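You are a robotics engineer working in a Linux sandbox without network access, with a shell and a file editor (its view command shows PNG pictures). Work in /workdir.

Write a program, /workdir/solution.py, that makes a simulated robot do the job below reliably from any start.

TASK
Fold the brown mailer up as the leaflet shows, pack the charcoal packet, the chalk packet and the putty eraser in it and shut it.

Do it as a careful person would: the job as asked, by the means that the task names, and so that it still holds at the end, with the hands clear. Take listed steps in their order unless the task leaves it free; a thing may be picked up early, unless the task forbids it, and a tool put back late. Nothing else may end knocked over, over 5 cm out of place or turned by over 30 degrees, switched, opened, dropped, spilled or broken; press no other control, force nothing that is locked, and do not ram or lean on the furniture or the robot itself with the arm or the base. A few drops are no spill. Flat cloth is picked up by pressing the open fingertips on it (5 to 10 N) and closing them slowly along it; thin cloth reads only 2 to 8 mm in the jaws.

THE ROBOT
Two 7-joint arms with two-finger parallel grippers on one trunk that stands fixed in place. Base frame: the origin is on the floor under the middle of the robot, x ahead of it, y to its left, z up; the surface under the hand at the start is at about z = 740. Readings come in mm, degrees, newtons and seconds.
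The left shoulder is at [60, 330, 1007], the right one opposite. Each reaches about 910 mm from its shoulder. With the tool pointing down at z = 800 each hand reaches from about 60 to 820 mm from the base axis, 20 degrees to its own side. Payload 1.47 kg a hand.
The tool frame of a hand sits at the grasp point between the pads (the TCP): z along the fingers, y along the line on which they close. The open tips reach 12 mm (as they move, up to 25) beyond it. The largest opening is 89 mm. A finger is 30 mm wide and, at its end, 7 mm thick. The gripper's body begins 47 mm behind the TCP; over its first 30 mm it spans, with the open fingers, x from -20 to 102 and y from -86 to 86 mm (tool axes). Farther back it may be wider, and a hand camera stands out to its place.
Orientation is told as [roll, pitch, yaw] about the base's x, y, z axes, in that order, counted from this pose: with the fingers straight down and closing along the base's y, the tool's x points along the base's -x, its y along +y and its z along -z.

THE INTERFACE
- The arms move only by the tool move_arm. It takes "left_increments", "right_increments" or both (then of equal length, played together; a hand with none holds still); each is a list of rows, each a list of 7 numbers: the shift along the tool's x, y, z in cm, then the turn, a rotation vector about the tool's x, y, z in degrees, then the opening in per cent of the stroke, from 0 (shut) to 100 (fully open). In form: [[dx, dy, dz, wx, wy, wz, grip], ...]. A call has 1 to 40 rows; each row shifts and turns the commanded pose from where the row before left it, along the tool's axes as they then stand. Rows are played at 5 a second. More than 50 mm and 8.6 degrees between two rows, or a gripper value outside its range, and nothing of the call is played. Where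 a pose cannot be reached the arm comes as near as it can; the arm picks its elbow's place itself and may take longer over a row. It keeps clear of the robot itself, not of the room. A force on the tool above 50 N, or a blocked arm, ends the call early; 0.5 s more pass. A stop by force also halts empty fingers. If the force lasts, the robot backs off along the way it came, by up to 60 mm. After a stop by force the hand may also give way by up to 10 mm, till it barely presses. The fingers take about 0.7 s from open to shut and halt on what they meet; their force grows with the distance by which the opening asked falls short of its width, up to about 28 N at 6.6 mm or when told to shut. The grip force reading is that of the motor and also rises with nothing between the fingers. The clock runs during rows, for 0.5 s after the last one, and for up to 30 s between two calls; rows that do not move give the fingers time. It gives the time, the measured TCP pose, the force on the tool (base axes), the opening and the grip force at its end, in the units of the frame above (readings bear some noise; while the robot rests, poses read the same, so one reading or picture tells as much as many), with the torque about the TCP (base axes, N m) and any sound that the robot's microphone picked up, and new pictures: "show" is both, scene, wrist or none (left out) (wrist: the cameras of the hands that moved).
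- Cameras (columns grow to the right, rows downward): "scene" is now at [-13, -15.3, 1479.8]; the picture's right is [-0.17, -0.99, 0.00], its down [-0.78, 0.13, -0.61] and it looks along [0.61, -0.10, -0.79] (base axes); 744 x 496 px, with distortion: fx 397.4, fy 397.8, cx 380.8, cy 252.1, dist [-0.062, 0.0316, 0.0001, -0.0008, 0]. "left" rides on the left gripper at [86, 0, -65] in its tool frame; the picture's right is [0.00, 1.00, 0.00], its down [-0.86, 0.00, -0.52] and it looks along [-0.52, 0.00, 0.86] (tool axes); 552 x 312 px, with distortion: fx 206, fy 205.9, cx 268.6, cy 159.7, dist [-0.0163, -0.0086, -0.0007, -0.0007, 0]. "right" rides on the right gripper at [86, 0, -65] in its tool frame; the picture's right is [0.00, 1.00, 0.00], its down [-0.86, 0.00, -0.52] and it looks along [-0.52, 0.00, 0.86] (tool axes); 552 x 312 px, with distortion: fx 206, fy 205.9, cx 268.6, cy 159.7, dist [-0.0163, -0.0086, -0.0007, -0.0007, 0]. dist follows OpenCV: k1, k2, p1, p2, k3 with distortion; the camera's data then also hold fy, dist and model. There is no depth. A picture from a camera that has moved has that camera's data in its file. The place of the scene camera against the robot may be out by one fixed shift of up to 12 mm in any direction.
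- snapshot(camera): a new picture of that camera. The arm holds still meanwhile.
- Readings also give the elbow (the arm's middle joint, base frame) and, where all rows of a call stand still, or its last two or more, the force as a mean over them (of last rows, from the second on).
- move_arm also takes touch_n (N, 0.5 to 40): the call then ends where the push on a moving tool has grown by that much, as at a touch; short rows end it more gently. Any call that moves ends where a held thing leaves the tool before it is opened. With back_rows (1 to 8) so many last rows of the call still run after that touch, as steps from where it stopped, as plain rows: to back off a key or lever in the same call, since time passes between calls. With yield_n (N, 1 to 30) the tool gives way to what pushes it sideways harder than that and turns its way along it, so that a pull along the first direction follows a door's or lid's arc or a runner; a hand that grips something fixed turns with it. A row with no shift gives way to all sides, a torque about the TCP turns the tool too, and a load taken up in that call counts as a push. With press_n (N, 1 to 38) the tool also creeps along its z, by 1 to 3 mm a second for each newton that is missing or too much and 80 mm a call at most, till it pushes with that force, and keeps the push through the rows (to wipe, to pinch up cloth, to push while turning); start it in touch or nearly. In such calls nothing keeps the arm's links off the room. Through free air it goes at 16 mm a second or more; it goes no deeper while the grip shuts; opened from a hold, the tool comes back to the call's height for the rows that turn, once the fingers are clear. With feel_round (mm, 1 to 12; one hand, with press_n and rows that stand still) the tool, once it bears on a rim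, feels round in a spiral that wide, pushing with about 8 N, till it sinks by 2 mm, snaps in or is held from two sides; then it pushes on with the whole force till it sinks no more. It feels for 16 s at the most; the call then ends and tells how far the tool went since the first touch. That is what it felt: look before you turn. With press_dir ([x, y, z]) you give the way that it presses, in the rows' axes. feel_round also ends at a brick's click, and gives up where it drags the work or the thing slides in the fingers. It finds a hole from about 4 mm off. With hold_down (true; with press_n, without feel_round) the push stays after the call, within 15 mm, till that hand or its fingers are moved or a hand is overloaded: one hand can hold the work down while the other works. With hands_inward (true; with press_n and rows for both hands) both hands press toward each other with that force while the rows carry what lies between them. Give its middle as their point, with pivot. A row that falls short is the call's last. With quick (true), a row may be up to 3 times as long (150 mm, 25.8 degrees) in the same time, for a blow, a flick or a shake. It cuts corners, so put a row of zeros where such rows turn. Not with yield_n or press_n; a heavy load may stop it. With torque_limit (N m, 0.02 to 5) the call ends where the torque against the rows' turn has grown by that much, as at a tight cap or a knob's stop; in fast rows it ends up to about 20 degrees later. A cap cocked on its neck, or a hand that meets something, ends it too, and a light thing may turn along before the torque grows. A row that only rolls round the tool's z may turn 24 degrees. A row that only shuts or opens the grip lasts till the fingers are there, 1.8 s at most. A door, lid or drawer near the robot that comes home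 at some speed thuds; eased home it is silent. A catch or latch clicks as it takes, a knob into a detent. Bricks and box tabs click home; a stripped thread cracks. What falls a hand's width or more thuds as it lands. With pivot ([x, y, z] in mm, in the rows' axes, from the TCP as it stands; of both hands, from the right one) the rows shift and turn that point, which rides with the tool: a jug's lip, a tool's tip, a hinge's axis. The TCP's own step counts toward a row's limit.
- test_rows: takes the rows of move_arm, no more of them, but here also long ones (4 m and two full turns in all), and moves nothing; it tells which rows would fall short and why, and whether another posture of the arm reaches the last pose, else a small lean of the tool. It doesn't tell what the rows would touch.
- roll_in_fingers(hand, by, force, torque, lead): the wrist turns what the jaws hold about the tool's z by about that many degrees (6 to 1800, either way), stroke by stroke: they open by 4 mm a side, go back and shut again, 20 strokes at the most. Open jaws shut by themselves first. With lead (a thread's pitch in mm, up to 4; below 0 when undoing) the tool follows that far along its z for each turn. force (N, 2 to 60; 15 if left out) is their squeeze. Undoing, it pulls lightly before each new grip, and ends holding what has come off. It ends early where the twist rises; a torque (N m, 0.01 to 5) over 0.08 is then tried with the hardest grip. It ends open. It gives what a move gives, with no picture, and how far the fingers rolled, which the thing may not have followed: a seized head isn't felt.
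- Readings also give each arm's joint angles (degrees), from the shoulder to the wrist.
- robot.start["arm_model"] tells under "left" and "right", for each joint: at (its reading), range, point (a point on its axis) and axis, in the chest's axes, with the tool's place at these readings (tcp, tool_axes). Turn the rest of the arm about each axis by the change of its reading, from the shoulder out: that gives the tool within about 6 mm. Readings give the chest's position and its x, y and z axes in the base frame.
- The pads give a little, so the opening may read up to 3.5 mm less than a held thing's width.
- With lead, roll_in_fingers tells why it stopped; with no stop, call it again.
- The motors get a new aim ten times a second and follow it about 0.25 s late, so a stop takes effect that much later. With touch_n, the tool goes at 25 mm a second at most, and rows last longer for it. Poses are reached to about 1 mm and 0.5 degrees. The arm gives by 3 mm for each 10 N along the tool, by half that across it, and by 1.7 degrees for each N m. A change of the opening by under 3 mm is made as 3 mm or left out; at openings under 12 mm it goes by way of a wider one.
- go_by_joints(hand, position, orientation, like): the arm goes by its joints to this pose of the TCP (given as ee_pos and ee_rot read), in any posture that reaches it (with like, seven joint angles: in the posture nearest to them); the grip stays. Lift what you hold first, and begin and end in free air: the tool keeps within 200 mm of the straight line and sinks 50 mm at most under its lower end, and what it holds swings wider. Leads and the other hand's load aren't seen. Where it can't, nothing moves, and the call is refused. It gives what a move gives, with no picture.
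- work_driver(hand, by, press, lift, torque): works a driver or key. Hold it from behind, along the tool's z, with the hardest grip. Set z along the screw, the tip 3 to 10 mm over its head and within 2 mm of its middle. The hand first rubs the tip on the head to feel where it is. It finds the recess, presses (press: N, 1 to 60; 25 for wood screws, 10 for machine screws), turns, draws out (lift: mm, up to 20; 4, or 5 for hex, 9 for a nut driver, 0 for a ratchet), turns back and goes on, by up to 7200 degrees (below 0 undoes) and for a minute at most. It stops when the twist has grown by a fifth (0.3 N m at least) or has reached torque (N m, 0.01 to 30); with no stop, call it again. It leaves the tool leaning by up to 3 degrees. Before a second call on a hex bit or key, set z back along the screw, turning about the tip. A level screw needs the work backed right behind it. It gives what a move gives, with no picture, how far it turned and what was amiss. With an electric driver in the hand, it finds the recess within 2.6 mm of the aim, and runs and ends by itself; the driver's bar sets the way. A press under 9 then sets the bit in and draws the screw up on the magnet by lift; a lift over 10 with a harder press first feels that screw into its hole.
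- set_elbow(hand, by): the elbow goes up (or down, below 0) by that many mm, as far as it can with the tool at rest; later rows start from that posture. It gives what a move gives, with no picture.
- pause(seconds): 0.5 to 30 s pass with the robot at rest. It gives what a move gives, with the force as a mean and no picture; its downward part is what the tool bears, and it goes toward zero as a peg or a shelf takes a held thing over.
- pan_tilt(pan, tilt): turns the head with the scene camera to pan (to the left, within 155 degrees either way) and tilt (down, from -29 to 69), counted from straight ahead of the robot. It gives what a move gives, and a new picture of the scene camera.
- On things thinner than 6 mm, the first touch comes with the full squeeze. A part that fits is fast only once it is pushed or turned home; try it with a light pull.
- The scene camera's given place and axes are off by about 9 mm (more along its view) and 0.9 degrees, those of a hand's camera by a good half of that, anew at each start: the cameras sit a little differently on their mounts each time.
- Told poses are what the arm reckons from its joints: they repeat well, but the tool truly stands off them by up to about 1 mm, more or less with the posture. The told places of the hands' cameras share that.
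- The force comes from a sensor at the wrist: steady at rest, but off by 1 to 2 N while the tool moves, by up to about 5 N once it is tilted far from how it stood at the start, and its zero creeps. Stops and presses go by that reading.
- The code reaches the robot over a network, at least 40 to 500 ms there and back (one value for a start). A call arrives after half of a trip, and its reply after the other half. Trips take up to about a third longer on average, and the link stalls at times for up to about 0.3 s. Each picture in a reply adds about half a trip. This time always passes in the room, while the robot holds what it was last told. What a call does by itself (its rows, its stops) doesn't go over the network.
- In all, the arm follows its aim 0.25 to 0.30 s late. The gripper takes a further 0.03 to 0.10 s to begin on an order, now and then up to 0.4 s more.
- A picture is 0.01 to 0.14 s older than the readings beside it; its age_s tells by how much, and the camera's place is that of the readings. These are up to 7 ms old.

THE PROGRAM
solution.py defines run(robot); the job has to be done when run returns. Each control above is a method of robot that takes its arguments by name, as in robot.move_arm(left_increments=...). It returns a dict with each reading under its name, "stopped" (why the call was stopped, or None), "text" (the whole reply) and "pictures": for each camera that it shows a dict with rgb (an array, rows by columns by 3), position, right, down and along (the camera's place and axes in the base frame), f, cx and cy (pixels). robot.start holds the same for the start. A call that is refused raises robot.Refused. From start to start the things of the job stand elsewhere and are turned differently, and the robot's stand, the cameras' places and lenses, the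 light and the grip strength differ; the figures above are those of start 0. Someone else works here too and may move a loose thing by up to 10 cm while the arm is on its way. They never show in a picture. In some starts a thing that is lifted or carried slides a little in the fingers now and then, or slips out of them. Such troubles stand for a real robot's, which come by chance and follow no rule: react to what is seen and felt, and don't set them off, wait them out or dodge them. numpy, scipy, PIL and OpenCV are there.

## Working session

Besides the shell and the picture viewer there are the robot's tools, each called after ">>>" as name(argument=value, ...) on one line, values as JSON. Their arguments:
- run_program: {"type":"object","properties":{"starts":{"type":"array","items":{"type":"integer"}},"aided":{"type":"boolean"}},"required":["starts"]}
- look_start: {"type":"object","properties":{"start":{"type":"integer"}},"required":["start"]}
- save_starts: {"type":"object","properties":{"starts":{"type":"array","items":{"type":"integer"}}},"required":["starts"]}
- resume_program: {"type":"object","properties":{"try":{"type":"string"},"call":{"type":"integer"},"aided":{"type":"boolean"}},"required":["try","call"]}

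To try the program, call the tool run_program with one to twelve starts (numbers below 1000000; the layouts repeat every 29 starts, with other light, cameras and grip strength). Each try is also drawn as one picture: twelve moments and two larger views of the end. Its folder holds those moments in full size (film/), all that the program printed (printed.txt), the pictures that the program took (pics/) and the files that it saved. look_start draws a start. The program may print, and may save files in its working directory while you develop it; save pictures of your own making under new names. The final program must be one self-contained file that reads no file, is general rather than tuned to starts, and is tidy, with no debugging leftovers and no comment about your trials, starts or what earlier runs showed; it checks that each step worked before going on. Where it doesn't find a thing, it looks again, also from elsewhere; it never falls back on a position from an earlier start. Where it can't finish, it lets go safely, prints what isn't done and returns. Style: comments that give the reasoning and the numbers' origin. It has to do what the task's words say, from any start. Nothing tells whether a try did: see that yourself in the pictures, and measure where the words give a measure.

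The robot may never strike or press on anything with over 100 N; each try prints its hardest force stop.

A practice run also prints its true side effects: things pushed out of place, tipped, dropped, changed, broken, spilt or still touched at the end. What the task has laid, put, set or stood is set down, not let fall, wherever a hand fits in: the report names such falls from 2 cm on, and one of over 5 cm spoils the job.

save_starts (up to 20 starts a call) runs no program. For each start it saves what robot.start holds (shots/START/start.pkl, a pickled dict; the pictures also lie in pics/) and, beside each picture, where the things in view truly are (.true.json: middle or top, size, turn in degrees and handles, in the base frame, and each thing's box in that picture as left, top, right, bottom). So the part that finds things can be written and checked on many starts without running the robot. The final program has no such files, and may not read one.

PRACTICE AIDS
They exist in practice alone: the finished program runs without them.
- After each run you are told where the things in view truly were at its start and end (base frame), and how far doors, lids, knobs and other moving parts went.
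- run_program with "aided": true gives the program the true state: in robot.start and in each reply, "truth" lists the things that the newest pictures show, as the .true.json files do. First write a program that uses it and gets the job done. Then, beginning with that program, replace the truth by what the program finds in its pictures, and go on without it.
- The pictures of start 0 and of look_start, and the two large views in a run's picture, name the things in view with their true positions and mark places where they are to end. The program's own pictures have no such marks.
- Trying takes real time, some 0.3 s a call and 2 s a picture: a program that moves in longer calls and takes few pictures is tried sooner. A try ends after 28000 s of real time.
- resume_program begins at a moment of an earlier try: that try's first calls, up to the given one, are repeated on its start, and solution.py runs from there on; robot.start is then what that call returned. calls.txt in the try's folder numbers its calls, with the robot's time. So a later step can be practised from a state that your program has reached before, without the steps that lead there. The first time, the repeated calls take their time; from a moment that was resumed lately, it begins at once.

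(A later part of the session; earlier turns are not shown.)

```bash
cd /workdir && cat src/3_arms.py
```

```text
# ------------------------------------------------------------------- the arms

Pose = namedtuple('Pose', 'position axes opening')  # of the TCP, in the base frame
WIDE = 88.9  # the largest opening


def tip_reach(opening):
    """How far the fingertips lie beyond the TCP. The fingers swing on links of
    55 mm, which gives the stated 12 mm when open and 25 mm at most."""
    return np.sqrt(55 ** 2 - (opening / 2 - 9) ** 2) - 29.9


class Chain:
    """One arm's joints (in radians), to choose a posture before a stroke.

    The last joint cannot turn past 175 degrees, and most strokes run close to
    that stop. So the elbow has to be placed for the whole stroke beforehand."""

    def __init__(self, start, name, side):
        model = start['arm_model'][name]
        chest, middle = np.array(start['chest axes']).T, np.array(start['chest position'])
        self.side = side
        self.zero, self.limits = np.radians(model['at']), np.radians(model['range'])
        self.points = np.array(model['point']) @ chest.T + middle
        self.axes = np.array(model['axis']) @ chest.T
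        self.axes /= np.linalg.norm(self.axes, axis=1, keepdims=True)
        self.skews = np.array([skew(axis) for axis in self.axes])
        self.tcp, self.tool = chest @ model['tcp'] + middle, chest @ np.array(model['tool_axes']).T

    def forward(self, joints):
        """The tool's place and axes, and each joint's place and axis."""
        change = (joints - self.zero)[:, None, None]
        turns = np.eye(3) + np.sin(change) * self.skews + (1 - np.cos(change)) * self.skews @ self.skews
        rot, shift, points, axes = np.eye(3), np.zeros(3), np.empty((7, 3)), np.empty((7, 3))
        for i in range(7):
            points[i], axes[i] = rot @ self.points[i] + shift, rot @ self.axes[i]
            rot = rot @ turns[i]
            shift = points[i] - rot @ self.points[i]
        return rot @ self.tcp + shift, rot @ self.tool, points, axes

    def solve(self, pose, joints):
        """The joints for a pose, by the shortest way from those given (or None)."""
        for _ in range(30):
            position, tool, points, axes = self.forward(joints)
            # 300 mm count as one radian.
            miss = np.r_[(pose.position - position) / 300, np.radians(rotation_vector(pose.axes @ tool.T))]
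            if np.abs(miss).max() < 2e-3:
                return joints
            slopes = np.vstack([np.cross(axes, position - points).T / 300, axes.T])
            step = slopes.T @ np.linalg.solve(slopes @ slopes.T + 1e-3 * np.eye(6), miss)
            joints = joints + step * min(1, 0.5 / np.abs(step).max())
        return None

    def strain(self, joints):
        """Least with the elbow raised and 45 degrees outward, where it hides nothing
        and meets nothing, the joints far from their stops, and shoulder and wrist bent."""
        _, _, points, _ = self.forward(joints)
        line = points[4] - points[0]
        line /= np.linalg.norm(line)
        elbow, up = points[3] - points[0], UP - line * line[2]
        swivel = np.degrees(np.arctan2(elbow @ np.cross(line, up) * self.side, elbow @ up))
        room = np.degrees(np.minimum(joints - self.limits[:, 0], self.limits[:, 1] - joints))
        shoulder, wrist = np.degrees(joints[[1, 5]])
        return (((swivel - 45) / 25) ** 2 + (np.maximum(35 - room, 0) ** 2).sum() / 200
                + (max(20 - shoulder, 0) / 20) ** 2 + (max(25 - wrist, 0) / 20) ** 2
                + 100 * (room.min() < 1))

    def postures(self, path, now):
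        """Costs and postures for the path's first pose, the easiest for the whole path first."""
        seeds = np.random.default_rng(0).uniform((-110, 15, -120, 50, -120, 30, -175),
                                                 (110, 90, 120, 140, 120, 130, 175), (60, 7))
        found = []
        for seed in np.radians(seeds):
            first = self.solve(path[0], seed)
            if first is None:
                continue
            first = np.radians(wrap(np.degrees(first)))
            if any(np.abs(first - other).max() < 0.15 for _, other in found):
                continue
            joints, worst = first, self.strain(first)
            for pose in path[1:]:
                joints = self.solve(pose, joints) if worst < 100 else None
                if joints is None:
                    worst += 50
                    break
                worst = max(worst, self.strain(joints))
            found.append((worst + 0.05 * np.abs(first - now).sum(), first))
        found.sort(key=lambda entry: entry[0])
        return [(cost, np.degrees(joints)) for cost, joints in found if cost < found[0][0] + 12]


class Hand:
    """One hand. It takes places in the mailer's frame, mirrored if it is the left."""

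    def __init__(self, cell, side):
        self.cell, self.side = cell, side
        self.name = 'right' if side == RIGHT else 'left'
        self.mirror = np.array([side, 1., 1.])
        self.chain = Chain(cell.robot.start, self.name, side)
        self.aim = self.measured()  # the commanded pose, from which the next rows count

    def reading(self, name):
        return np.array(self.cell.reply[f'{self.name}_{name}'], float)

    def measured(self):
        axes = Rotation.from_euler('xyz', self.reading('ee_rot'), degrees=True).as_matrix()
        return Pose(self.reading('ee_pos'), axes @ TOOL_DOWN, float(self.reading('grip_width')))

    def sync(self):
        """Count from where the tool is, after it has been pushed off its aim."""
        self.aim = self.measured()._replace(opening=self.aim.opening)

    def pose(self, tip, axes, opening=0., point=(0, 0, 0), frame=None):
        """The pose that brings a point of the fingers (in the tool's axes, from
        the middle between the tips) to the place tip."""
        frame = frame or self.cell.mailer
        flip = np.array([1, self.side, 1])  # keeps the mirrored axes right-handed
        axes = rz(frame.yaw) @ (self.mirror[:, None] * axes * flip)
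        lever = np.multiply(point, flip) + (0, 0, tip_reach(opening))
        return Pose(frame.to_base(self.mirror * tip) - axes @ lever, axes, opening)

    def tip(self):
        position, axes, opening = self.measured()
        return self.mirror * self.cell.mailer.from_base(position + axes[:, 2] * tip_reach(opening))

    def dark_parts(self):
        """The corners of a wedge round each finger with its links, and round
        the camera with its strut, in the base frame."""
        position, axes, opening = self.measured()
        tip = tip_reach(opening)
        fingers = [[(x, side * (opening / 2 + y), z) for x in (-15, 15)
                    for y, z in ((0, tip), (8, tip), (0, -45), (46, -30), (46, -45))] for side in (1, -1)]
        camera = [(x, y, z) for y in (-16, 16) for x, z in ((30, -125), (30, -100), (78, -58), (106, -70), (96, -98))]
        return [position + np.array(part) @ axes.T for part in (*fingers, camera)]

    def force(self):
        return self.mirror * (self.reading('contact_force') @ rz(self.cell.mailer.yaw))

    def shifted(self, shift, pose=None):
        pose = pose or self.aim
        return pose._replace(position=pose.position + rz(self.cell.mailer.yaw) @ (self.mirror * shift))

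    def counts(self, way, step, degrees=8):
        """How many rows each leg of the way needs."""
        return [int(np.ceil(max(1, np.linalg.norm(b.position - a.position) / step - 1e-6,
                                np.linalg.norm(rotation_vector(a.axes.T @ b.axes)) / degrees - 1e-6)))
                for a, b in zip([self.aim, *way], way)]

    def rows(self, way, counts):
        rows = []
        for a, b, count in zip([self.aim, *way], way, counts):
            spin = rotation_vector(a.axes.T @ b.axes) / count
            for i in range(count):
                axes = a.axes @ Rotation.from_rotvec(spin * i, degrees=True).as_matrix()
                opening = a.opening + (b.opening - a.opening) * (i + 1) / count
                rows.append([float(x) for x in (*(b.position - a.position) @ axes / count / 10, *spin,
                                                np.clip(opening / WIDE * 100, 0, 100))])
        return rows

    def go(self, *way, step=30, **options):
        """Straight lines through the poses, at 5 * step mm a second."""
        return self.cell.move({self: way}, step, **options)

    def grip(self, opening):
        """Set the fingers; the two further rows give them time."""
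        self.go(*[self.aim._replace(opening=opening)] * 3)
        return float(self.reading('grip_width'))

    def press(self, newtons):
        """Push straight down and keep pushing. Sideways strain would later drag
        the card along, so the aim gives way to it (the arm yields 0.7 mm per N)."""
        options = dict(press_n=newtons, hold_down=True, press_dir=(-UP @ self.aim.axes).tolist())
        self.go(*[self.aim] * 6, **options)
        for _ in range(2):
            sideways = self.force() * (1, 1, 0)
            if np.linalg.norm(sideways) > 2.5:
                self.go(*[self.shifted(0.7 * sideways)] * 4, **options)

    def release(self):
        """End a push. Under 30 N the aim lies up to 20 mm below the tool, hence the long way up."""
        self.go(self.shifted((0, 0, 35)), step=10)
        self.sync()

    def resting(self, axes, opening):
        """Room to turn the hand any way: beside the mailer, and so high that a swing
        by the joints, which may sink by 50 mm, clears the raised lid (240) and the leaflet (265)."""
        x, y, z = self.cell.mailer.origin
        tip = np.array([np.clip(x - 40, 380, 440), y - 260 * self.side, z + 320])
        return Pose(tip - axes[:, 2] * tip_reach(opening), axes, opening)

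    def withdraw(self, *shifts):
        """Leave the card by these shifts from where the hand is, then go to rest."""
        self.sync()
        if shifts:
            self.go(*map(self.shifted, shifts), step=20, exact=False)
        self.go(self.resting(self.aim.axes, self.aim.opening), step=45, exact=False)

    def postures(self, path):
        return self.chain.postures(path, np.radians(self.reading('joint angles')))

    def effort(self, path):
        return min([cost for cost, _ in self.postures(path)], default=np.inf)

    def swing(self, pose, path=()):
        """Go to a pose in free air by the joints, in a posture that suits the path after it."""
        if abs(pose.opening - self.aim.opening) > 1:
            self.grip(pose.opening)
        turn_angles = Rotation.from_matrix(pose.axes @ TOOL_DOWN).as_euler('xyz', degrees=True)
        for _, joints in self.postures([pose, *path])[:5]:
            try:
                self.cell.call('go_by_joints', hand=self.name, position=pose.position.tolist(),
                               orientation=turn_angles.tolist(), like=joints.tolist())
            except Trouble:
                continue
            self.sync()
            if not path or self.gets_through(path):
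                return
        raise Trouble(f'the {self.name} arm finds no posture for its next stroke')

    def gets_through(self, path):
        rows = {f'{self.name}_increments': self.rows(path, [1] * len(path))}
        return 'every row is in reach' in self.cell.ask('test_rows', **rows)['text']

    def prepare(self, *path):
        """Turn the resting hand for a stroke through these poses."""
        self.swing(self.resting(path[0].axes, path[0].opening), path)


class Cell:
    """The robot, its latest readings, and what it knows of its cameras and the mailer."""

    def __init__(self, robot):
        self.robot, self.reply = robot, robot.start
        self.hands = {side: Hand(self, side) for side in (RIGHT, LEFT)}
        self.errors = {camera: np.zeros(6) for camera in ('scene', 'right', 'left')}
        self.mailer = None
        self.room = None
        self.clicks = 0

    def ask(self, control, **arguments):
        try:
            return getattr(self.robot, control)(**arguments)
        except self.robot.Refused as refusal:
            raise Trouble(f'{control} was refused: {refusal}') from refusal

    def call(self, control, **arguments):
        """Use a control that gives new readings."""
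        self.reply = self.ask(control, **arguments)
        self.clicks += bool(re.search(r'heard:.*click', self.reply['text']))
        return self.reply

    def wait(self, seconds):
        self.call('pause', seconds=seconds)

    def view(self, camera):
        return View(self.ask('snapshot', camera=camera)['pictures'][camera], self.errors[camera])

    def move(self, ways, step=30, exact=True, holding=False, **options):
        """Move one hand, or both in step. exact: the poses have to be reached.
        holding: a good is carried, so that its loss ends the move."""
        while True:
            counts = np.max([hand.counts(way, step) for hand, way in ways.items()], axis=0)
            rows = {hand: hand.rows(way, counts) for hand, way in ways.items()}
            for first in range(0, counts.sum(), 40):  # a call takes 40 rows
                reply = self.call('move_arm', **options, **{
                    f'{hand.name}_increments': rows[hand][first:first + 40] for hand in ways})
                stop, short = reply['stopped'] or '', 'out of reach' in reply['text']
                if stop or short:
                    break
            row = re.search(r'stopped in row (\d+)', reply['text'])
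            done = min(first + (int(row[1]) if row else 40), counts.sum())
            for hand, way in ways.items():
                hand.aim = way[-1]._replace(opening=rows[hand][done - 1][6] / 100 * WIDE)
                if stop or short or 'press_n' in options:
                    hand.sync()
            if 'left the tool' not in stop:
                break
            if holding:
                raise Trouble('it has slipped out of the fingers')
            # Card that springs off a finger ends a call as a lost thing does: go on.
            leg = np.searchsorted(np.cumsum(counts), done)
            ways = {hand: way[leg:] for hand, way in ways.items()}
        if stop and 'as was asked' not in stop:  # a touch that was asked for is no trouble
            raise Trouble(stop)
        if short and exact:
            raise Trouble('a pose was out of reach')
```

```bash
cd /workdir && cat src/4_survey.py src/6_pack.py
```

```text
# ---------------------------------------------- finding and placing the mailer

TABLE = 740.  # the stated height of the table
SHOULDERS = {LEFT: (60, 330), RIGHT: (60, -330)}  # as stated
# How far a camera may sit off its stated place (mm) and axes (degrees), as stated.
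UNSURE = {'scene': (12, 0.7), 'right': (4, 0.5), 'left': (4, 0.5)}


def mismatch(view, mailer):
    """The share of the mailer's silhouette in which the picture shows table.
    A hand in the way does not count, as it is not green."""
    inside = cv2.erode(view.silhouette(mailer), disc(2)) > 0
    return view.table[inside].mean() if inside.any() else 0.


def agrees(fit, views):
    return fit.count >= 40 and fit.spread < 0.8 and mismatch(views[0], fit.mailers[0]) < 0.04


def look(cell, creases=None, cameras=('scene', 'right', 'left')):
    """Bring the mailer's place up to date, and these creases (name: how unsure)."""
    for _ in range(3):
        views = [cell.view(camera) for camera in cameras]
        fit = fit_mailers([(cell.mailer, views)], creases)
        if not agrees(fit, views):
            # Somebody may have moved it, by up to 10 cm.
            guess = search_mailer(views[0], cell.mailer, 140, np.arange(-45, 46, 3))
            fit = fit_mailers([(guess, views)], creases)
        if agrees(fit, views):
            cell.mailer = fit.mailers[0]
            return fit
    raise Trouble('the mailer is not where or as it should be')


def gauge(cell, name, angles, creases=None):
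    """Of these angles for a crease, the one at which the silhouettes hold most card and least
    table. Wood looks like card, so card counts only with bare table behind it. The first
    angle is the one aimed at; another has to be better by more than blur could make it."""
    views = [cell.view(camera) for camera in ('scene', 'right', 'left')]
    evidence = [view.card * cell.room.is_bare(view.ground(TABLE)) - view.table for view in views]
    # The stroke may have shifted the mailer; the edges of its other panels tell by how much.
    cell.mailer.angles[name] = angles[0]
    cell.mailer = fit_mailers([(cell.mailer, views)], creases).mailers[0]

    def content(angle):
        trial = Mailer(cell.mailer.origin, cell.mailer.yaw, {**cell.mailer.angles, name: angle})
        pixels = sum((view.silhouette(trial) * score).sum() for view, score in zip(views, evidence))
        return pixels + 40 * (angle == angles[0])

    cell.mailer.angles[name] = max(angles, key=content)
    return cell.mailer.angles[name]


def find_blank(cell):
    """Search the table for the flat blank; turn the head further if it is not there."""
    for pan in (5, 30, -20):
        cell.call('pan_tilt', pan=pan, tilt=58)
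        view = cell.view('scene')
        anywhere = Mailer((*(rz(pan) @ (430, 100, 0))[:2], TABLE), 0)
        guess = search_mailer(view, anywhere, 400, np.arange(0, 360, 4))
        view.error[:] = 0
        fit = fit_mailers([(guess, [view])], errors=[(view.error, UNSURE['scene'])])
        if agrees(fit, [view]):
            cell.mailer = fit.mailers[0]
            cell.mailer.yaw = wrap(cell.mailer.yaw)
            return view
    raise Trouble('no flat mailer in sight')


def calibrate(cell):
    """Learn how the three cameras really sit, with the blank as the target: a
    hand camera's error turns with the hand, the blank does not. Gives the scene views."""
    x, y, z = cell.mailer.origin
    frame = Mailer((np.clip(x, 380, 470), np.clip(y, 60, 220), z), -90)
    views, scenes = [], []
    for tip, camera in (((135, 50, 150), 90), ((135, -30, 130), -90), ((190, -20, 190), 0)):
        for hand in cell.hands.values():
            hand.swing(hand.pose(tip, down(camera), WIDE, frame=frame))
        views += [cell.view(hand.name) for hand in cell.hands.values()]
        scenes.append(cell.view('scene'))
    for error in cell.errors.values():
        error[:] = 0
    # Until then the scene camera may be 35 mm out, so the hands' cameras go first.
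    guess = search_mailer(views[-1], cell.mailer, 140, np.arange(-45, 46, 3))
    errors = [(cell.errors[camera], unsure) for camera, unsure in UNSURE.items()]
    guess = fit_mailers([(guess, views)], errors=errors[1:], reaches=(14, 10, 6, 3)).mailers[0]
    fit = fit_mailers([(guess, views + scenes)], errors=errors, reaches=(14, 10, 6, 3, 2, 2))
    cell.mailer = fit.mailers[0]
    if fit.spread > 0.5 or max(mismatch(view, cell.mailer) for view in views + scenes) > 0.04:
        raise Trouble('the pictures of the blank do not agree')
    return scenes


class Room:
    """How far each place on the table is from its edge and from the things on it."""

    def __init__(self, views, mailer):
        self.chart = Chart((550, 150, mailer.origin[2]), np.array([450, 750]), 4)
        # Free is what any picture shows as table or blank; the arms moved in between.
        free = np.any([self.chart.warp(view, view.table | (view.silhouette(mailer) > 0)) > 0.5
                       for view in views], axis=0).astype(np.uint8)
        free = cv2.morphologyEx(free, cv2.MORPH_CLOSE, disc(2))
        green = np.any([self.chart.warp(view, view.table) > 0.5 for view in views], axis=0)
        green = cv2.morphologyEx(green.astype(np.uint8), cv2.MORPH_OPEN, disc(4))
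        _, labels, stats, _ = cv2.connectedComponentsWithStats(green)
        top = (labels > 0) & (stats[labels, cv2.CC_STAT_AREA] > stats[1:, cv2.CC_STAT_AREA].max() / 5)
        top = fill(free.shape, [cv2.convexHull(cv2.findNonZero(top.astype(np.uint8)))[:, 0]])
        things = cv2.morphologyEx(cv2.erode(top, disc(3)) & (1 - free), cv2.MORPH_OPEN, disc(3))
        self.from_edge, self.from_things = (self.depth(mask) for mask in (top, 1 - things))

    def depth(self, mask):
        inside, outside = (cv2.distanceTransform(m, cv2.DIST_L2, 5) for m in (mask, 1 - mask))
        return (inside - outside) * self.chart.pitch

    def is_bare(self, points):
        bare = np.minimum(self.from_edge, self.from_things) > 12
        return sample(bare, self.chart.cells(points).clip(-9, 9e3))

    @staticmethod
    def spots(places, points):
        """For each place (x, y, yaw) of the mailer, where these points (u, v) of it lie."""
        angles = np.radians(places[:, 2:])
        spots = places[:, :1] + 1j * places[:, 1:2] + np.exp(1j * angles) * (np.array(points) @ (1, 1j))
        return np.stack([spots.real, spots.imag], -1)

    def least(self, distances, places, points):
        columns, rows = np.round(self.chart.cells(self.spots(places, points))).astype(int).T
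        return distances[rows.clip(0, len(distances) - 1), columns.clip(0, distances.shape[1] - 1)].min(0)

    def best_place(self, wish, on_table, clear, wrists):
        """The place nearest the wish (x, y) that has the points on_table on the table, the
        points clear 15 mm from other things, and the wrists 195 mm from the left shoulder,
        which the arms keep away from. A missing mm weighs 10 of distance."""
        places = np.stack(np.meshgrid(np.arange(300, 560, 5.), np.arange(0, 340, 5.),
                                      np.arange(-110, -69, 5.)), -1).reshape(-1, 3)
        from_shoulder = np.linalg.norm(self.spots(places, wrists) - SHOULDERS[LEFT], axis=2).min(1)
        cost = (np.linalg.norm((places - (*wish, -90)) * (3, 1, 8), axis=1)
                + 10 * np.maximum(8 - self.least(self.from_edge, places, on_table), 0)
                + 10 * np.maximum(15 - self.least(self.from_things, places, clear), 0)
                + 10 * np.maximum(195 - from_shoulder, 0))
        return places[cost.argmin()]

    def route(self, start, end, outline):
        """Places from start to end, by the one detour that best keeps the outline off other things."""
        detours = np.stack(np.meshgrid(np.arange(-80, 81, 20.), np.arange(-80, 81, 20.),
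                                       np.array([-0.4, 0, 0.4]) * (end - start)[2]), -1).reshape(-1, 3)
        share = np.linspace(0, 1, 9)[1:, None]
        routes = start + share * (end - start) + (1 - np.abs(2 * share - 1)) * detours[:, None]
        gaps = self.least(self.from_things, routes.reshape(-1, 3), outline).reshape(len(routes), -1)
        cost = np.linalg.norm(detours, axis=1) + 5 * np.maximum(12 - gaps, 0).sum(1)
        return routes[cost.argmin()]


def outline_of(mailer):
    """The rim of the panels that lie flat, as points (u, v)."""
    points = mailer.from_base(edge_points(mailer, slice(None), EDGE_PLACE))
    return points[points[:, 2] < 25, :2][::3]


def slide(cell, target, spot, creases=None):
    """Drag the mailer to the target (x, y, yaw) under two fingertips, pressed on
    its side flaps at u = +-spot: they grip the card better than the table does.
    It lags behind them, hence several pulls; the strokes allow for what is left."""
    hands = cell.hands.values()
    # Close to the robot, an upright hand would fold its arm too tightly.
    axes = lean(90, np.interp(min(cell.mailer.origin[0], target[0]), (300, 420), (18, 0)), 180)

    def here():
        return np.array([*cell.mailer.origin[:2], cell.mailer.yaw])

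    def over(hand, w, place=None):
        x, y, yaw = here() if place is None else place
        return hand.pose((spot, 0, w), axes, frame=Mailer((x, y, cell.mailer.origin[2]), yaw))

    def arrived():
        return np.linalg.norm((here() - target) * (1, 1, 3)) < 10

    if arrived():
        return
    for hand in hands:
        hand.prepare(over(hand, 110), over(hand, CARD), over(hand, CARD, target), over(hand, 110, target))
    cell.move({hand: [over(hand, 110), over(hand, 50)] for hand in hands})
    look(cell, creases)
    for _ in range(4):
        route = cell.room.route(here(), target, outline_of(cell.mailer))
        cell.move({hand: [over(hand, 50), over(hand, CARD + 3)] for hand in hands}, 10)
        cell.move({hand: [hand.aim] * 6 for hand in hands}, press_n=8)
        cell.move({hand: [over(hand, hand.tip()[2], place) for place in route] for hand in hands},
                  8, press_n=8)
        cell.mailer.origin[:2], cell.mailer.yaw = target[:2], target[2]
        cell.move({hand: [over(hand, 50)] for hand in hands}, 10)
        look(cell, creases)
        for hand in hands:
            hand.sync()
        if arrived():
            break
    for hand in hands:
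        hand.withdraw((0, 0, 60))


def survey(cell):
    """Clear the view, find the blank, calibrate on it and lay it square to the robot."""
    for hand in cell.hands.values():
        hand.swing(Pose(np.array([380., 60 - 480 * hand.side, TABLE + 260]), down(0), WIDE))
    scenes = [find_blank(cell), *calibrate(cell)]
    cell.room = Room(scenes, cell.mailer)
    outline = outline_of(cell.mailer)
    # A fingertip has to stand before the front wall, and a hand has to pass behind the tuck.
    target = cell.room.best_place((450, 120), [*outline, (30, -142)],
                                  [*outline, *((u, 305) for u in range(-200, 81, 40))], [(30, -225)])
    slide(cell, target, 130)


# -------------------------------------------------------------------- packing
#
# Side by side, the goods would leave no room for the gripper's knuckles, which
# stand 45 mm out from each pad. So they are stacked in the middle, 48 mm high.

# size: along the pads, between the pads, height. colour: as View gives it.
# v, heading: where it goes in the box. The hand has to lean forward, off the upright
# lid: by a tilt against the good where the pads allow that, else by a roll with it.
Good = namedtuple('Good', 'name size colour v heading tilt roll')
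GOODS = (Good('chalk packet', (85, 50, 16), (0.84, -0.12), 2, -90, 12, 0),
         Good('putty eraser', (38, 52, 16), (-0.15, 0.44), -9, -90, 12, 0),
         Good('charcoal packet', (135, 42, 16), (0.2, 0.09), -8, 180, 0, 7))
CHARCOAL = GOODS[2]
BACKDROP = ((0, 0), (0.35, -0.15), (0.5, -0.4))  # table; card and board; the board's rails
BOARD = 9.  # how thick the board under the goods is
CORNERS = np.array([(x, y, z) for x in (-.5, .5) for y in (-.5, .5) for z in (-.5, .5)])

Block = namedtuple('Block', 'centre axes')


def corners_of(good, block):
    return block.centre + (CORNERS * good.size) @ block.axes.T


def inside_box(cell, point):
    return (np.abs(cell.mailer.from_base(point)) < (85, 50, 74)).all()


def hull(view, points):
    return cv2.convexHull(view.project(points).astype(np.float32))[:, 0]


def likeness(cell, view, good):
    """From 1 where a pixel has this good's colour to -1 where it has another; 0 if it is hidden."""
    def distance(colour):
        return np.hypot(view.red - colour[0], view.blue - colour[1])

    others = [*BACKDROP, *(other.colour for other in GOODS if other is not good)]
    margin = np.min([distance(colour) for colour in others], axis=0) - distance(good.colour)
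    score = np.clip(margin / 0.1, -1, 1).astype(np.float32)
    if good is CHARCOAL:  # white has the same hue; the packet is darker than the table
        green = view.rgb[..., 1]
        score = np.minimum(score, np.clip((1.15 - green / np.median(green[view.table])) / 0.2, -1, 1))
    # Closed over the print; blur against the brighter board takes a pixel off the rim.
    score = cv2.erode(cv2.dilate(score, disc(4)), disc(3))
    position, axes = view.camera()
    hiding = [hull(view, part) for hand in cell.hands.values() for part in hand.dark_parts()
              if ((part - position) @ axes[:, 2]).min() > 20]
    score[cv2.dilate(fill(score.shape, hiding), disc(2)) > 0] = 0
    return score


def search_good(cell, view, good):
    """The place on the table, within the 800 mm that the right hand reaches pointing
    down, at which a patch of the good's size and colour stands out most."""
    room, height = cell.room, good.size[2]
    near = np.linalg.norm(room.chart.points[..., :2] - SHOULDERS[RIGHT], axis=2) < 800
    patch = Chart((0, 0, 0), np.full(2, 90), room.chart.pitch)
    evidence = sample(likeness(cell, view, good), view.project(room.chart.points + UP * (BOARD + height)))
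    best, best_score = None, -np.inf
    for yaw in range(0, 180, 10):
        outline = corners_of(good, Block(0, rz(yaw)))[[0, 2, 6, 4]]
        inside = fill(patch.points.shape[:2], [patch.cells(outline)])
        ring = cv2.dilate(inside, disc(3)) - inside
        scores = cv2.filter2D(evidence, -1, inside / inside.sum() - ring / ring.sum())
        _, score, _, (column, row) = cv2.minMaxLoc(scores, (near & (room.from_edge > 0)).astype(np.uint8))
        if score > best_score:
            best, best_score = Block(room.chart.points[row, column] + UP * (BOARD + height / 2), rz(yaw)), score
    return best


def fit_good(cell, view, good, guess, free):
    """Move the guess till its silhouette holds most of the good's colour. free numbers
    what may change: 0 to 2 the shifts along its own axes, 3 to 5 the turns about them.
    Gives None if the silhouette is not mostly of that colour in the end."""
    score = likeness(cell, view, good)
    if inside_box(cell, guess.centre):  # the walls may hide a part of it
        walls = [view.project(face) for face, name in zip(cell.mailer.faces()[::2], PANELS)
                 if name in ('front', ('outer', RIGHT), ('outer', LEFT))]
        score[(fill(score.shape, walls) > 0) & (score < 0)] = 0
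    running = np.cumsum(score, 1)

    def moved(values):
        change = np.zeros(6)
        change[list(free)] = values
        return Block(guess.centre + guess.axes @ change[:3],
                     guess.axes @ Rotation.from_rotvec(change[3:], degrees=True).as_matrix())

    def content(values):
        """By Green's theorem, a sum over an area is that of the rows' running sums along its rim."""
        corners = hull(view, corners_of(good, moved(values)))
        sides = np.roll(corners, -1, 0) - corners
        rim = corners[:, None] + sides[:, None] * np.linspace(0.01, 0.99, 50)[:, None] - (0.5, 0)
        rim[..., 0] = rim[..., 0].clip(0, running.shape[1] - 1)
        return sample(running, rim).mean(1) @ sides[:, 1]

    values = np.zeros(len(free))
    for spread in (8, 3):
        simplex = values + spread * np.vstack([np.zeros(len(free)), np.eye(len(free))])
        values = minimize(lambda v: -content(v), values, method='Nelder-Mead',
                          options=dict(initial_simplex=simplex, xatol=0.1, fatol=np.inf)).x
    block = moved(values)
    area = cv2.contourArea(hull(view, corners_of(good, block)))
    return block if content(values) > 0.4 * area and np.abs(values).max() < 45 else None


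def see_good(cell, good, camera):
    """Where the good lies, or None. Only the near camera tells its height, by its size."""
    view = cell.view(camera)
    return fit_good(cell, view, good, search_good(cell, view, good),
                    (0, 1, 5) if camera == 'scene' else (0, 1, 2, 5))


def find_good(cell, good, from_rest):
    """Look for it with the hand at rest, then with the hand out of the way, then from over the table."""
    hand = cell.hands[RIGHT]
    for spot in (None, (300, -520), (520, -280), (400, -60))[0 if from_rest else 1:]:
        if spot:
            hand.swing(Pose(np.array([*spot, TABLE + 330]), TOOL_DOWN, WIDE))
        block = see_good(cell, good, 'scene') or see_good(cell, good, 'right')
        if block:
            return block
    raise Trouble('it is not to be seen')


def straddle(good, block, height, slack=0.):
    """The pose in which the fingers stand round the block, slack mm wider than it,
    with their lowest corner this high over its foot."""
    axes, opening = block.axes @ lean(0, good.tilt, 0), good.size[1] + slack
    tip = block.centre + UP * (height - good.size[2] / 2 + 12 * np.sin(np.radians(good.tilt)))
    return Pose(tip - axes[:, 2] * tip_reach(opening), axes, opening)


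def turned_like(block, other):
    """A block looks the same after half a turn: give it the heading nearer to the other's."""
    return block if block.axes[:, 0] @ other.axes[:, 0] > 0 else Block(block.centre, block.axes @ rz(180))


def berth(cell, good):
    """The good in its place on the stack."""
    below = sum(other.size[2] for other in GOODS[:GOODS.index(good)])
    return Block(cell.mailer.to_base((0, good.v, CARD + below + good.size[2] / 2)),
                 rz(cell.mailer.yaw + good.heading))


def aloft(cell, good, u=0., w=95.):
    """The good carried with its foot at the height w, well before the lid."""
    return Block(cell.mailer.to_base((u, -35, w + good.size[2] / 2)),
                 rz(cell.mailer.yaw) @ rx(good.roll) @ rz(good.heading))


def lies_right(cell, good, block, tolerance):
    """Under the next good's middle, and clear of where the wings and the tuck come down."""
    u, v, _ = cell.mailer.from_base(corners_of(good, block)).T
    return (np.linalg.norm((block.centre - berth(cell, good).centre)[:2]) < tolerance
            and np.abs(u).max() < 74 and v.min() > -45)


def pick_up(cell, good, block, slack):
    """Gives where the good lay."""
    hand = cell.hands[RIGHT]

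    def path(block):
        return [straddle(good, block, 110, 20), straddle(good, block, 0),
                straddle(good, aloft(cell, good), 0), straddle(good, berth(cell, good), 0)]

    if inside_box(cell, block.centre):
        block, heights = turned_like(block, berth(cell, good)), (80,)
        hand.prepare(*path(berth(cell, good)))
        hand.go(straddle(good, aloft(cell, good, w=160), 0, 20), straddle(good, aloft(cell, good), 0, 20))
    else:
        block, heights = min((block, Block(block.centre, block.axes @ rz(180))),
                             key=lambda option: hand.effort(path(option))), (110, 45)
        hand.prepare(*path(block))
        hand.go(straddle(good, block, 170, 20))
    # It may be moved while the hand comes, so it is looked at again from each height.
    for height in (*heights, None):
        seen = see_good(cell, good, 'right')
        if not seen or not height and np.linalg.norm((seen.centre - block.centre)[:2]) > 12:
            raise Trouble('it has moved')
        block = turned_like(seen, block)
        if height:
            hand.go(straddle(good, block, height, 20))
    hand.go(straddle(good, block, heights[-1] - 15, slack), step=10)
    hand.go(straddle(good, block, -10, slack), step=4, touch_n=4)
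    if hand.measured().position[2] > straddle(good, block, 9, slack).position[2]:
        raise Trouble('the fingers do not get down beside it')
    hand.go(hand.shifted((0, 0, 1.5 + 0.15 * slack)))  # closing lengthens the fingers
    # 3 mm under its width the pads hold it firmly (6 to 20 N), and do not crush it.
    if not -2 < hand.grip(good.size[1] - 3) - good.size[1] < 4:
        raise Trouble('it is not between the fingers')
    return block


def holding_at(good, block, height=0.):
    return straddle(good, block, height + 2, -3)


def set_down(cell, good, origin):
    """Carry the good from its origin into the box, and lower it till it touches."""
    hand = cell.hands[RIGHT]
    # It stays low until it has to pass over the wall.
    if cell.mailer.from_base(origin.centre)[0] > 200:
        hand.go(holding_at(good, origin, 28), holding_at(good, aloft(cell, good, 230, 37)), step=25, holding=True)
        look(cell)
    for _ in range(3):
        hand.go(hand.shifted((0, 0, 100 - hand.tip()[2])), holding_at(good, aloft(cell, good)),
                step=25, holding=True)
        # It may have slid or swung between the pads.
        held = fit_good(cell, cell.view('right'), good, aloft(cell, good), (0, 1, 2, 4))
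        if not held:
            raise Trouble('it is not in the hand')
        hangs = hand.tip()[2] - cell.mailer.from_base(corners_of(good, held))[:, 2].min()
        u, v, w = cell.mailer.from_base(berth(cell, good).centre) - UP * good.size[2] / 2
        hand.go(hand.shifted((u, v, 98) - cell.mailer.from_base(held.centre)), step=8, holding=True)
        hand.go(hand.shifted((0, 0, w - 110)), step=4, touch_n=4, holding=True)
        if hand.tip()[2] - hangs < w + 8:
            return
    raise Trouble('it does not go into the box')


def put_back(cell, good, origin):
    """Set a good that is still held down where it lay."""
    hand = cell.hands[RIGHT]
    hand.go(hand.shifted((0, 0, 100 - hand.tip()[2])), holding_at(good, origin, 100),
            holding_at(good, origin, 15), step=25, exact=False)
    hand.go(holding_at(good, origin, -10), step=4, touch_n=4, exact=False)


def pack_good(cell, good):
    hand = cell.hands[RIGHT]
    # The fingers' slack varies, as a neighbour may lie close or the good askew.
    for attempt, slack in enumerate((9, 9, 9, 5, 12, 5, 9, 12)):
        block = find_good(cell, good, attempt % 3 < 2)
        if lies_right(cell, good, block, 14 + 2 * attempt):
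            return
        try:
            block = pick_up(cell, good, block, slack)
            set_down(cell, good, block)
        except Trouble as trouble:
            print(f'The {good.name}: {trouble}. Trying again.')
            hand.sync()
            if hand.reading('grip_width') > hand.aim.opening + 1:
                put_back(cell, good, block)
        hand.grip(max(hand.aim.opening, good.size[1] + 6))
        hand.go(hand.shifted((0, 0, max(100 - hand.tip()[2], 0))), step=15, exact=False)
        if inside_box(cell, cell.mailer.to_base(hand.tip() * (1, 1, 0))):
            block = fit_good(cell, cell.view('right'), good, berth(cell, good), (0, 1, 5))
            hand.withdraw((0, -35, 50), (200, -35, 70))
            if block and lies_right(cell, good, block, 14):
                return
        else:
            hand.withdraw((0, 0, 70))
    raise Trouble('it is not in its place in the box')
```

```bash
cd /workdir && cat src/5_fold.py
```

```text
# ---------------------------------------------------------- folding the box up
#
# A crease springs back to about 0.6 of the angle it was bent to, and a little
# less far if it is held there. So each is bent well past square, and held.

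WALLS = {'front': 2, 'back': 2}  # how unsure the two long walls are once they stand
UPRIGHT_LID = {'lid': 4}


def holding(hand, spot, axes, opening=0.):
    """The poses over, near and on a spot (u, v) at which the hand holds the card down."""
    corner = abs(axes[2, 0]) * 12 + abs(axes[2, 1]) * (opening / 2 + 5)  # how far it hangs below the tip
    return [hand.pose((*spot, CARD + corner + height), axes, opening) for height in (110, 25, 1)]


def hold(hand, poses, newtons):
    hand.go(*poses)
    hand.press(newtons)
    if hand.force()[2] < newtons / 2:
        raise Trouble(f'the {hand.name} hand does not bear on the card')


def check_wall(cell, wall):
    """A long wall should rest near 78 degrees; the ears draw it upright later."""
    gauge(cell, wall, (78, 45, 15))
    look(cell, {'front': 8, 'back': 8})
    if cell.mailer.angles[wall] < 62:
        raise Trouble(f'the {wall} wall does not stay up')


def raise_front_edge(cell, worker, holder, back_hold):
    """Nothing gets under card that lies flat. So one pad is pushed against the front
    wall's edge and lifts it by friction, until the crease keeps a gap of 14 mm or more."""
    def pad(v, w):
        return worker.pose((30, v, w), rx(4) @ down(0), WIDE, (0, WIDE / 2, 0))

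    # Bent by 11 mm, finger and arm push with about 10 N.
    for push in (11, 13, 9, 15, 11):
        worker.go(pad(-135, 120), pad(-135, 50))
        holder.go(back_hold()[0])
        look(cell, {'front': 8})
        worker.go(pad(-133, 6), pad(-132, 3), step=10)
        worker.go(pad(-132, -4), step=1.5, touch_n=2)
        floor = min(worker.tip()[2] - 3.6, 2)  # the tips' middle is 3.1 mm above the pad's corner
        hold(holder, back_hold()[1:], 32)
        radius = 72.8 - push
        arc = [pad(-HALF_DEPTH - (radius - 0.08 * a) * np.cos(np.radians(a)),
                   floor + (radius - 0.08 * a) * np.sin(np.radians(a)) + 0.08 * a) for a in range(0, 51, 5)]
        worker.go(pad(-130, floor), *arc, step=4)
        worker.sync()
        worker.go(worker.shifted((0, -45, 0)))
        worker.sync()
        cell.mailer.angles['front'] = 15
        look(cell, {'front': 15})
        if cell.mailer.angles['front'] > 11:
            return
        holder.release()
    raise Trouble('the front wall does not come off the table')


def fold_front_wall(cell):
    worker, holder = cell.hands[RIGHT], cell.hands[LEFT]

    def back_hold():
        return holding(holder, (-26, 80), lean(15, 40, 180))

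    def base_hold():
        return holding(holder, (-10, 34), lean(20, 45, 180))

    def finger(tip, tilt=30):
        return worker.pose(tip, rx(tilt) @ down(0), 0, (0, -6, 0))

    def under():
        return [finger((30, -135, 30)), finger((30, -130, 8)), finger((30, -108, 8))]

    def rocked(angle):
        hinge = np.array([0, HALF_DEPTH, CARD / 2])
        return finger(hinge + rx(-angle) @ (on({'front': 35}, 'front', 30, -106.5) - hinge), 30 - angle / 3)

    def folded(angle):
        return finger(on({'front': angle}, 'front', 30, -106.5), np.interp(angle, (20, 130), (30, 8)))

    holder.prepare(*back_hold(), *base_hold())
    worker.prepare(finger((30, -90, 120), 4), finger((30, -90, 5), 4), *under(), rocked(45), folded(30), folded(132))
    if cell.mailer.angles.get('back', 0) < 11:
        raise_front_edge(cell, worker, holder, back_hold)
        worker.go(worker.pose((30, -90, 110), rx(15) @ down(0), WIDE), finger((30, -135, 110), 15), step=15)
        # With the back wall held, lifting the front wall rocks the base up. That bends the
        # back crease, so that the tuck later stands off the table and a finger gets under it.
        worker.go(*under(), step=15)
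        worker.go(*map(rocked, range(0, 46, 5)), *map(rocked, range(40, 4, -5)), finger((30, -140, 30)), step=10)
        holder.release()
        cell.mailer.angles.update(front=22, back=17)
    hold(holder, base_hold(), 25)
    look(cell, {'front': 10, 'back': 10})
    if cell.mailer.angles['back'] < 11:
        raise Trouble('the back crease has not taken a bend')
    # Past 132 degrees the ears would jam on the side flaps; the arm gives by the other 4.
    worker.go(*under(), step=15)
    worker.go(*map(folded, range(32, 137, 8)), step=8)
    cell.wait(25)
    worker.go(*map(folded, range(128, 50, -12)), step=12)
    worker.go(worker.shifted((0, -15, 60)), worker.shifted((100, 0, 140)))
    check_wall(cell, 'front')
    holder.release()
    holder.withdraw((80, 0, 100))
    worker.withdraw()


def fold_back_wall(cell):
    """A finger goes under the tuck from the left and swings it over, with the lid and the back wall."""
    worker, holder = cell.hands[LEFT], cell.hands[RIGHT]
    axes = lean(0, 55, 180)

    def flap_hold():
        """The lid outweighs the base and rocks it up, so it takes two fingers, one near
        each edge of the side flap (98 mm wide), to lay the base flat."""
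        return holding(holder, (190, 3), lean(0, 20, 0), 60)

    def under():
        return [worker.pose(tip, axes) for tip in ((150, 255, 130), (110, 255, 16), (62, 255, 16))]

    def folded(angle, u=58):
        return worker.pose(on({'back': angle}, 'tuck', u, 248, -8), axes)

    holder.prepare(*flap_hold())
    worker.prepare(*under(), *map(folded, (50, 90, 140)))
    hold(holder, flap_hold(), 28)
    look(cell, {'front': 2, 'back': 4})
    worker.go(*under(), step=20)
    worker.go(*map(folded, range(13, 139, 5)), step=20)
    cell.wait(25)
    # A little further out, or the finger's link would rub on the tuck and drag it back.
    worker.go(*(folded(angle, 63) for angle in range(130, 69, -10)), step=25)
    worker.withdraw((120, 0, 0))
    check_wall(cell, 'back')
    holder.release()
    holder.withdraw((0, 0, 60))


def make_room(cell):
    """With the lid off the table, the mailer can go where both arms reach best."""
    outline = outline_of(cell.mailer)
    behind = [(u, v) for u in range(-200, 201, 40) for v in (90, 150, 210)]  # for the hands at the lid
    target = cell.room.best_place((445, 120), outline, [*outline, *behind], [(-90, -140)])
    slide(cell, target, 200, WALLS)


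def fold_ears(cell, side):
    """The shut fingers come from outside the wall and sweep each ear round to 140 degrees.
    Their places are u and the distance in from the wall. The back ear goes first,
    since its stroke would push a folded front ear out again."""
    hand = cell.hands[side]
    for wall, height, axes, way_in, sweep, way_out in (
            ('back', 27, rx(20) @ ry(45) @ down(-60), [(200, 0, 120), (185, -32, 20), (128, -30, 0)],
             [(126, -10), (122, 12), (108, 30), (85, 36), (68, 32)],
             [(85, 36, 0), (110, 32, 0), (165, 32, 20), (200, 32, 100)]),
            ('front', 45, ry(10) @ down(0), [(150, -30, 100), (130, -25, 0)],
             [(128, -8), (126, 15), (115, 30), (95, 36), (72, 29)],
             [(90, 34, 0), (115, 34, 0), (150, 34, 30), (170, 34, 100)])):

        def at(u, inward, lift=0):
            v = (HALF_DEPTH + height) * (1 if wall == 'back' else -1)
            return hand.pose(on(cell.mailer.angles, wall, u, v, CARD / 2 + inward) + UP * lift, axes)

        hand.prepare(*(at(*place) for place in way_in + sweep))
        hand.go(at(*way_in[0]))
        look(cell, WALLS)
        hand.go(*(at(*place) for place in way_in))
        hand.go(*(at(*place) for place in sweep), step=10)
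        cell.wait(8)
        hand.go(*(at(*place) for place in way_out), step=12)
        hand.withdraw()
        if gauge(cell, (wall + ' ear', side), (82, 40, 0)) < 82:
            raise Trouble(f'the {hand.name} {wall} ear does not stay folded')


def pinch_ears(cell, hand):
    """Take both folded ears of one side between the pads and push them down. That
    draws the long walls upright, by one degree for each mm, and holds the box.

    The walls have to end just short of square, or the inner side wall lands on
    them. The back wall shows its angle well; the front wall is 4 degrees ahead of it."""
    def at(u, w, opening):
        return hand.pose((u, 3, w), rx(14) @ down(-90), opening)  # leaning clear of the wing

    hand.prepare(at(110, 150, 36), at(95, 26, 36), at(90, 5, 0))
    hand.go(at(110, 150, 36))
    cell.mailer.angles.update(front=70, back=70)  # pushing the ears has splayed the walls
    look(cell, WALLS)
    hand.go(at(96, 100, 36), at(96, 26, 36), step=15)
    hand.go(at(90, 26, 12), at(90, 26, 0), at(90, 26, 0), step=3)
    if not 1 < hand.grip(0) < 8:
        raise Trouble('the fingers have missed the ears')
    for _ in range(5):
        back = cell.mailer.angles['back']
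        drop = min(84.5 - back, 10)
        if drop < 1.5:
            return
        goal = hand.tip()[2] - drop
        for _ in range(5):  # the arm gives under the load
            if hand.tip()[2] > goal + 0.5 and hand.force()[2] < 30:
                hand.go(hand.shifted((0, 0, goal - hand.tip()[2])), step=3)
        # The pads keep the angle by friction; left under load, the ears would creep on.
        hand.go(hand.shifted((0, 0, 0.3 * max(hand.force()[2] - 3, 0))), step=3)
        cell.mailer.angles.update(back=back + drop, front=back + drop + 4)
        look(cell, {'front': 2, 'back': 6})
    raise Trouble('the ears do not draw the long walls upright')


def fold_side_wall(cell, side):
    """Stand the outer wall up and roll the inner one over the ears, until its tab clicks
    into the base. The other hand has hold of the box."""
    hand, holder = cell.hands[side], cell.hands[-side]

    def flap(outer, top, inner, along):
        return on({('outer', 1): outer, ('top', 1): top, ('inner', 1): inner}, ('inner', 1), 173 + along, 2)

    def finger(tip):
        return hand.pose(tip, rx(15) @ ry(45) @ down(-90), 0, (0, 6, 0))

    def rolled(angle, along, tilt, outside):
        """One pad on the inner wall, which has turned by this angle; the other at u = outside."""
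        top = min(angle - 10, 90)  # the narrow top has to fold first, or the tab lands beside its slot
        tip = flap(90, top, angle - top, along)
        opening = max(0, (outside - tip[0]) / np.cos(np.radians(tilt)))
        return hand.pose(tip, rx(15) @ ry(tilt) @ down(-90), opening, (0, opening / 2, 0))

    def astride(w, opening, shift=0.):
        """The outer pad on the outer wall, whose face is at u = 94.7; the folded wall is 9.2 thick."""
        return hand.pose((94.7 + shift - max(opening, 9.2) / 2, 2, w), rx(15) @ down(-90), opening)

    def raising():
        return [finger(flap(outer, 4, 4, along)) for outer, along in ((40, 52), (60, 50), (80, 33), (90, 25))]

    def rolling():
        return [rolled(*place) for place in (
            (6, 25, 45, 126), (30, 25, 45, 113), (50, 25, 45, 103), (65, 26, 42, 97), (80, 28, 38, 96),
            (100, 33, 28, 96), (120, 40, 18, 96), (135, 46, 10, 96), (150, 50, 3, 96), (160, 54, 0, 96))]

    hand.prepare(finger((280, 0, 100)), finger((222, 0, 48)), *raising(), *rolling()[::3], astride(12, 10))
    # The holder lifts the whole box, so that a finger can get under the flap.
    holder.go(holder.shifted((0, 0, 70)), step=10)
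    hand.go(finger((280, 0, 100)), finger((275, 0, 48)), finger((222, 0, 48)), step=15)
    holder.go(holder.shifted((0, 0, -70)), step=8)
    cell.mailer.angles.update({('outer', side): 17, ('top', side): 9, ('inner', side): 8})
    look(cell, {**WALLS, ('outer', side): 5, ('inner', side): 5})
    hand.go(*raising(), step=10)
    hand.go(*rolling(), step=4)
    # Squeezed, the tab scrapes along the base up to its slot; eased, it drops in.
    # The palm then presses the top of the wall flat, and the tab catches.
    for shift in (0, 1, -1, 2):
        clicks = cell.clicks
        hand.go(*(astride(23, opening, shift) for opening in (20, 12, 0, 0)), step=2)
        hand.go(*[astride(23, 9.5, shift)] * 4, astride(10, 9.5, shift), astride(10, 9.5, shift), step=2)
        hand.go(astride(23, 9.5, shift), astride(23, 24, shift), step=3)
        if cell.clicks > clicks:
            break
    else:
        raise Trouble(f'the {hand.name} side wall does not lock')
    cell.mailer.angles.update({('outer', side): 90, ('top', side): 85, ('inner', side): 95,
                               ('front ear', side): 90, ('back ear', side): 90, 'front': 90, 'back': 89})


def fold_left_ears(cell):
    holder = cell.hands[RIGHT]

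    def base_hold():
        return holding(holder, (30, 0), lean(0, 35, 180))

    holder.prepare(*base_hold())
    holder.go(holder.shifted((60, 0, 20), base_hold()[0]))
    look(cell, WALLS)
    hold(holder, base_hold(), 30)
    fold_ears(cell, LEFT)
    holder.release()
    holder.withdraw((40, 0, 60), (120, 0, 150))


def pinch_side_wall(cell, hand, v, w, tilt):
    """Hold the box by a finished side wall, with the fingertips at (v, w), leaning forward."""
    axes = rx(tilt) @ down(-90)

    def at(back, opening):
        return hand.pose((90.3, v, w) - axes[:, 2] * back, axes, opening)

    hand.prepare(at(200 - w, 24), at(0, 0))
    hand.go(at(200 - w, 24))
    look(cell, UPRIGHT_LID)
    hand.go(at(200 - w, 24), at(0, 24), step=15)
    if not 6 < hand.grip(0) < 13:
        raise Trouble(f'the {hand.name} hand has missed the side wall')


def leave_wall(hand):
    hand.grip(24)
    hand.withdraw((0, -20, 110 - hand.tip()[2]), (120, -20, 170 - hand.tip()[2]))  # before the wing


def fold_right_end(cell):
    pinch_ears(cell, cell.hands[LEFT])
    fold_ears(cell, RIGHT)
    fold_side_wall(cell, RIGHT)
    for hand in cell.hands.values():
        leave_wall(hand)
    cell.mailer.angles.update({('front ear', LEFT): 82, ('back ear', LEFT): 82})


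def fold_left_end(cell):
    pinch_side_wall(cell, cell.hands[RIGHT], 2, 23, 15)
    fold_side_wall(cell, LEFT)
    for hand in cell.hands.values():
        leave_wall(hand)
```

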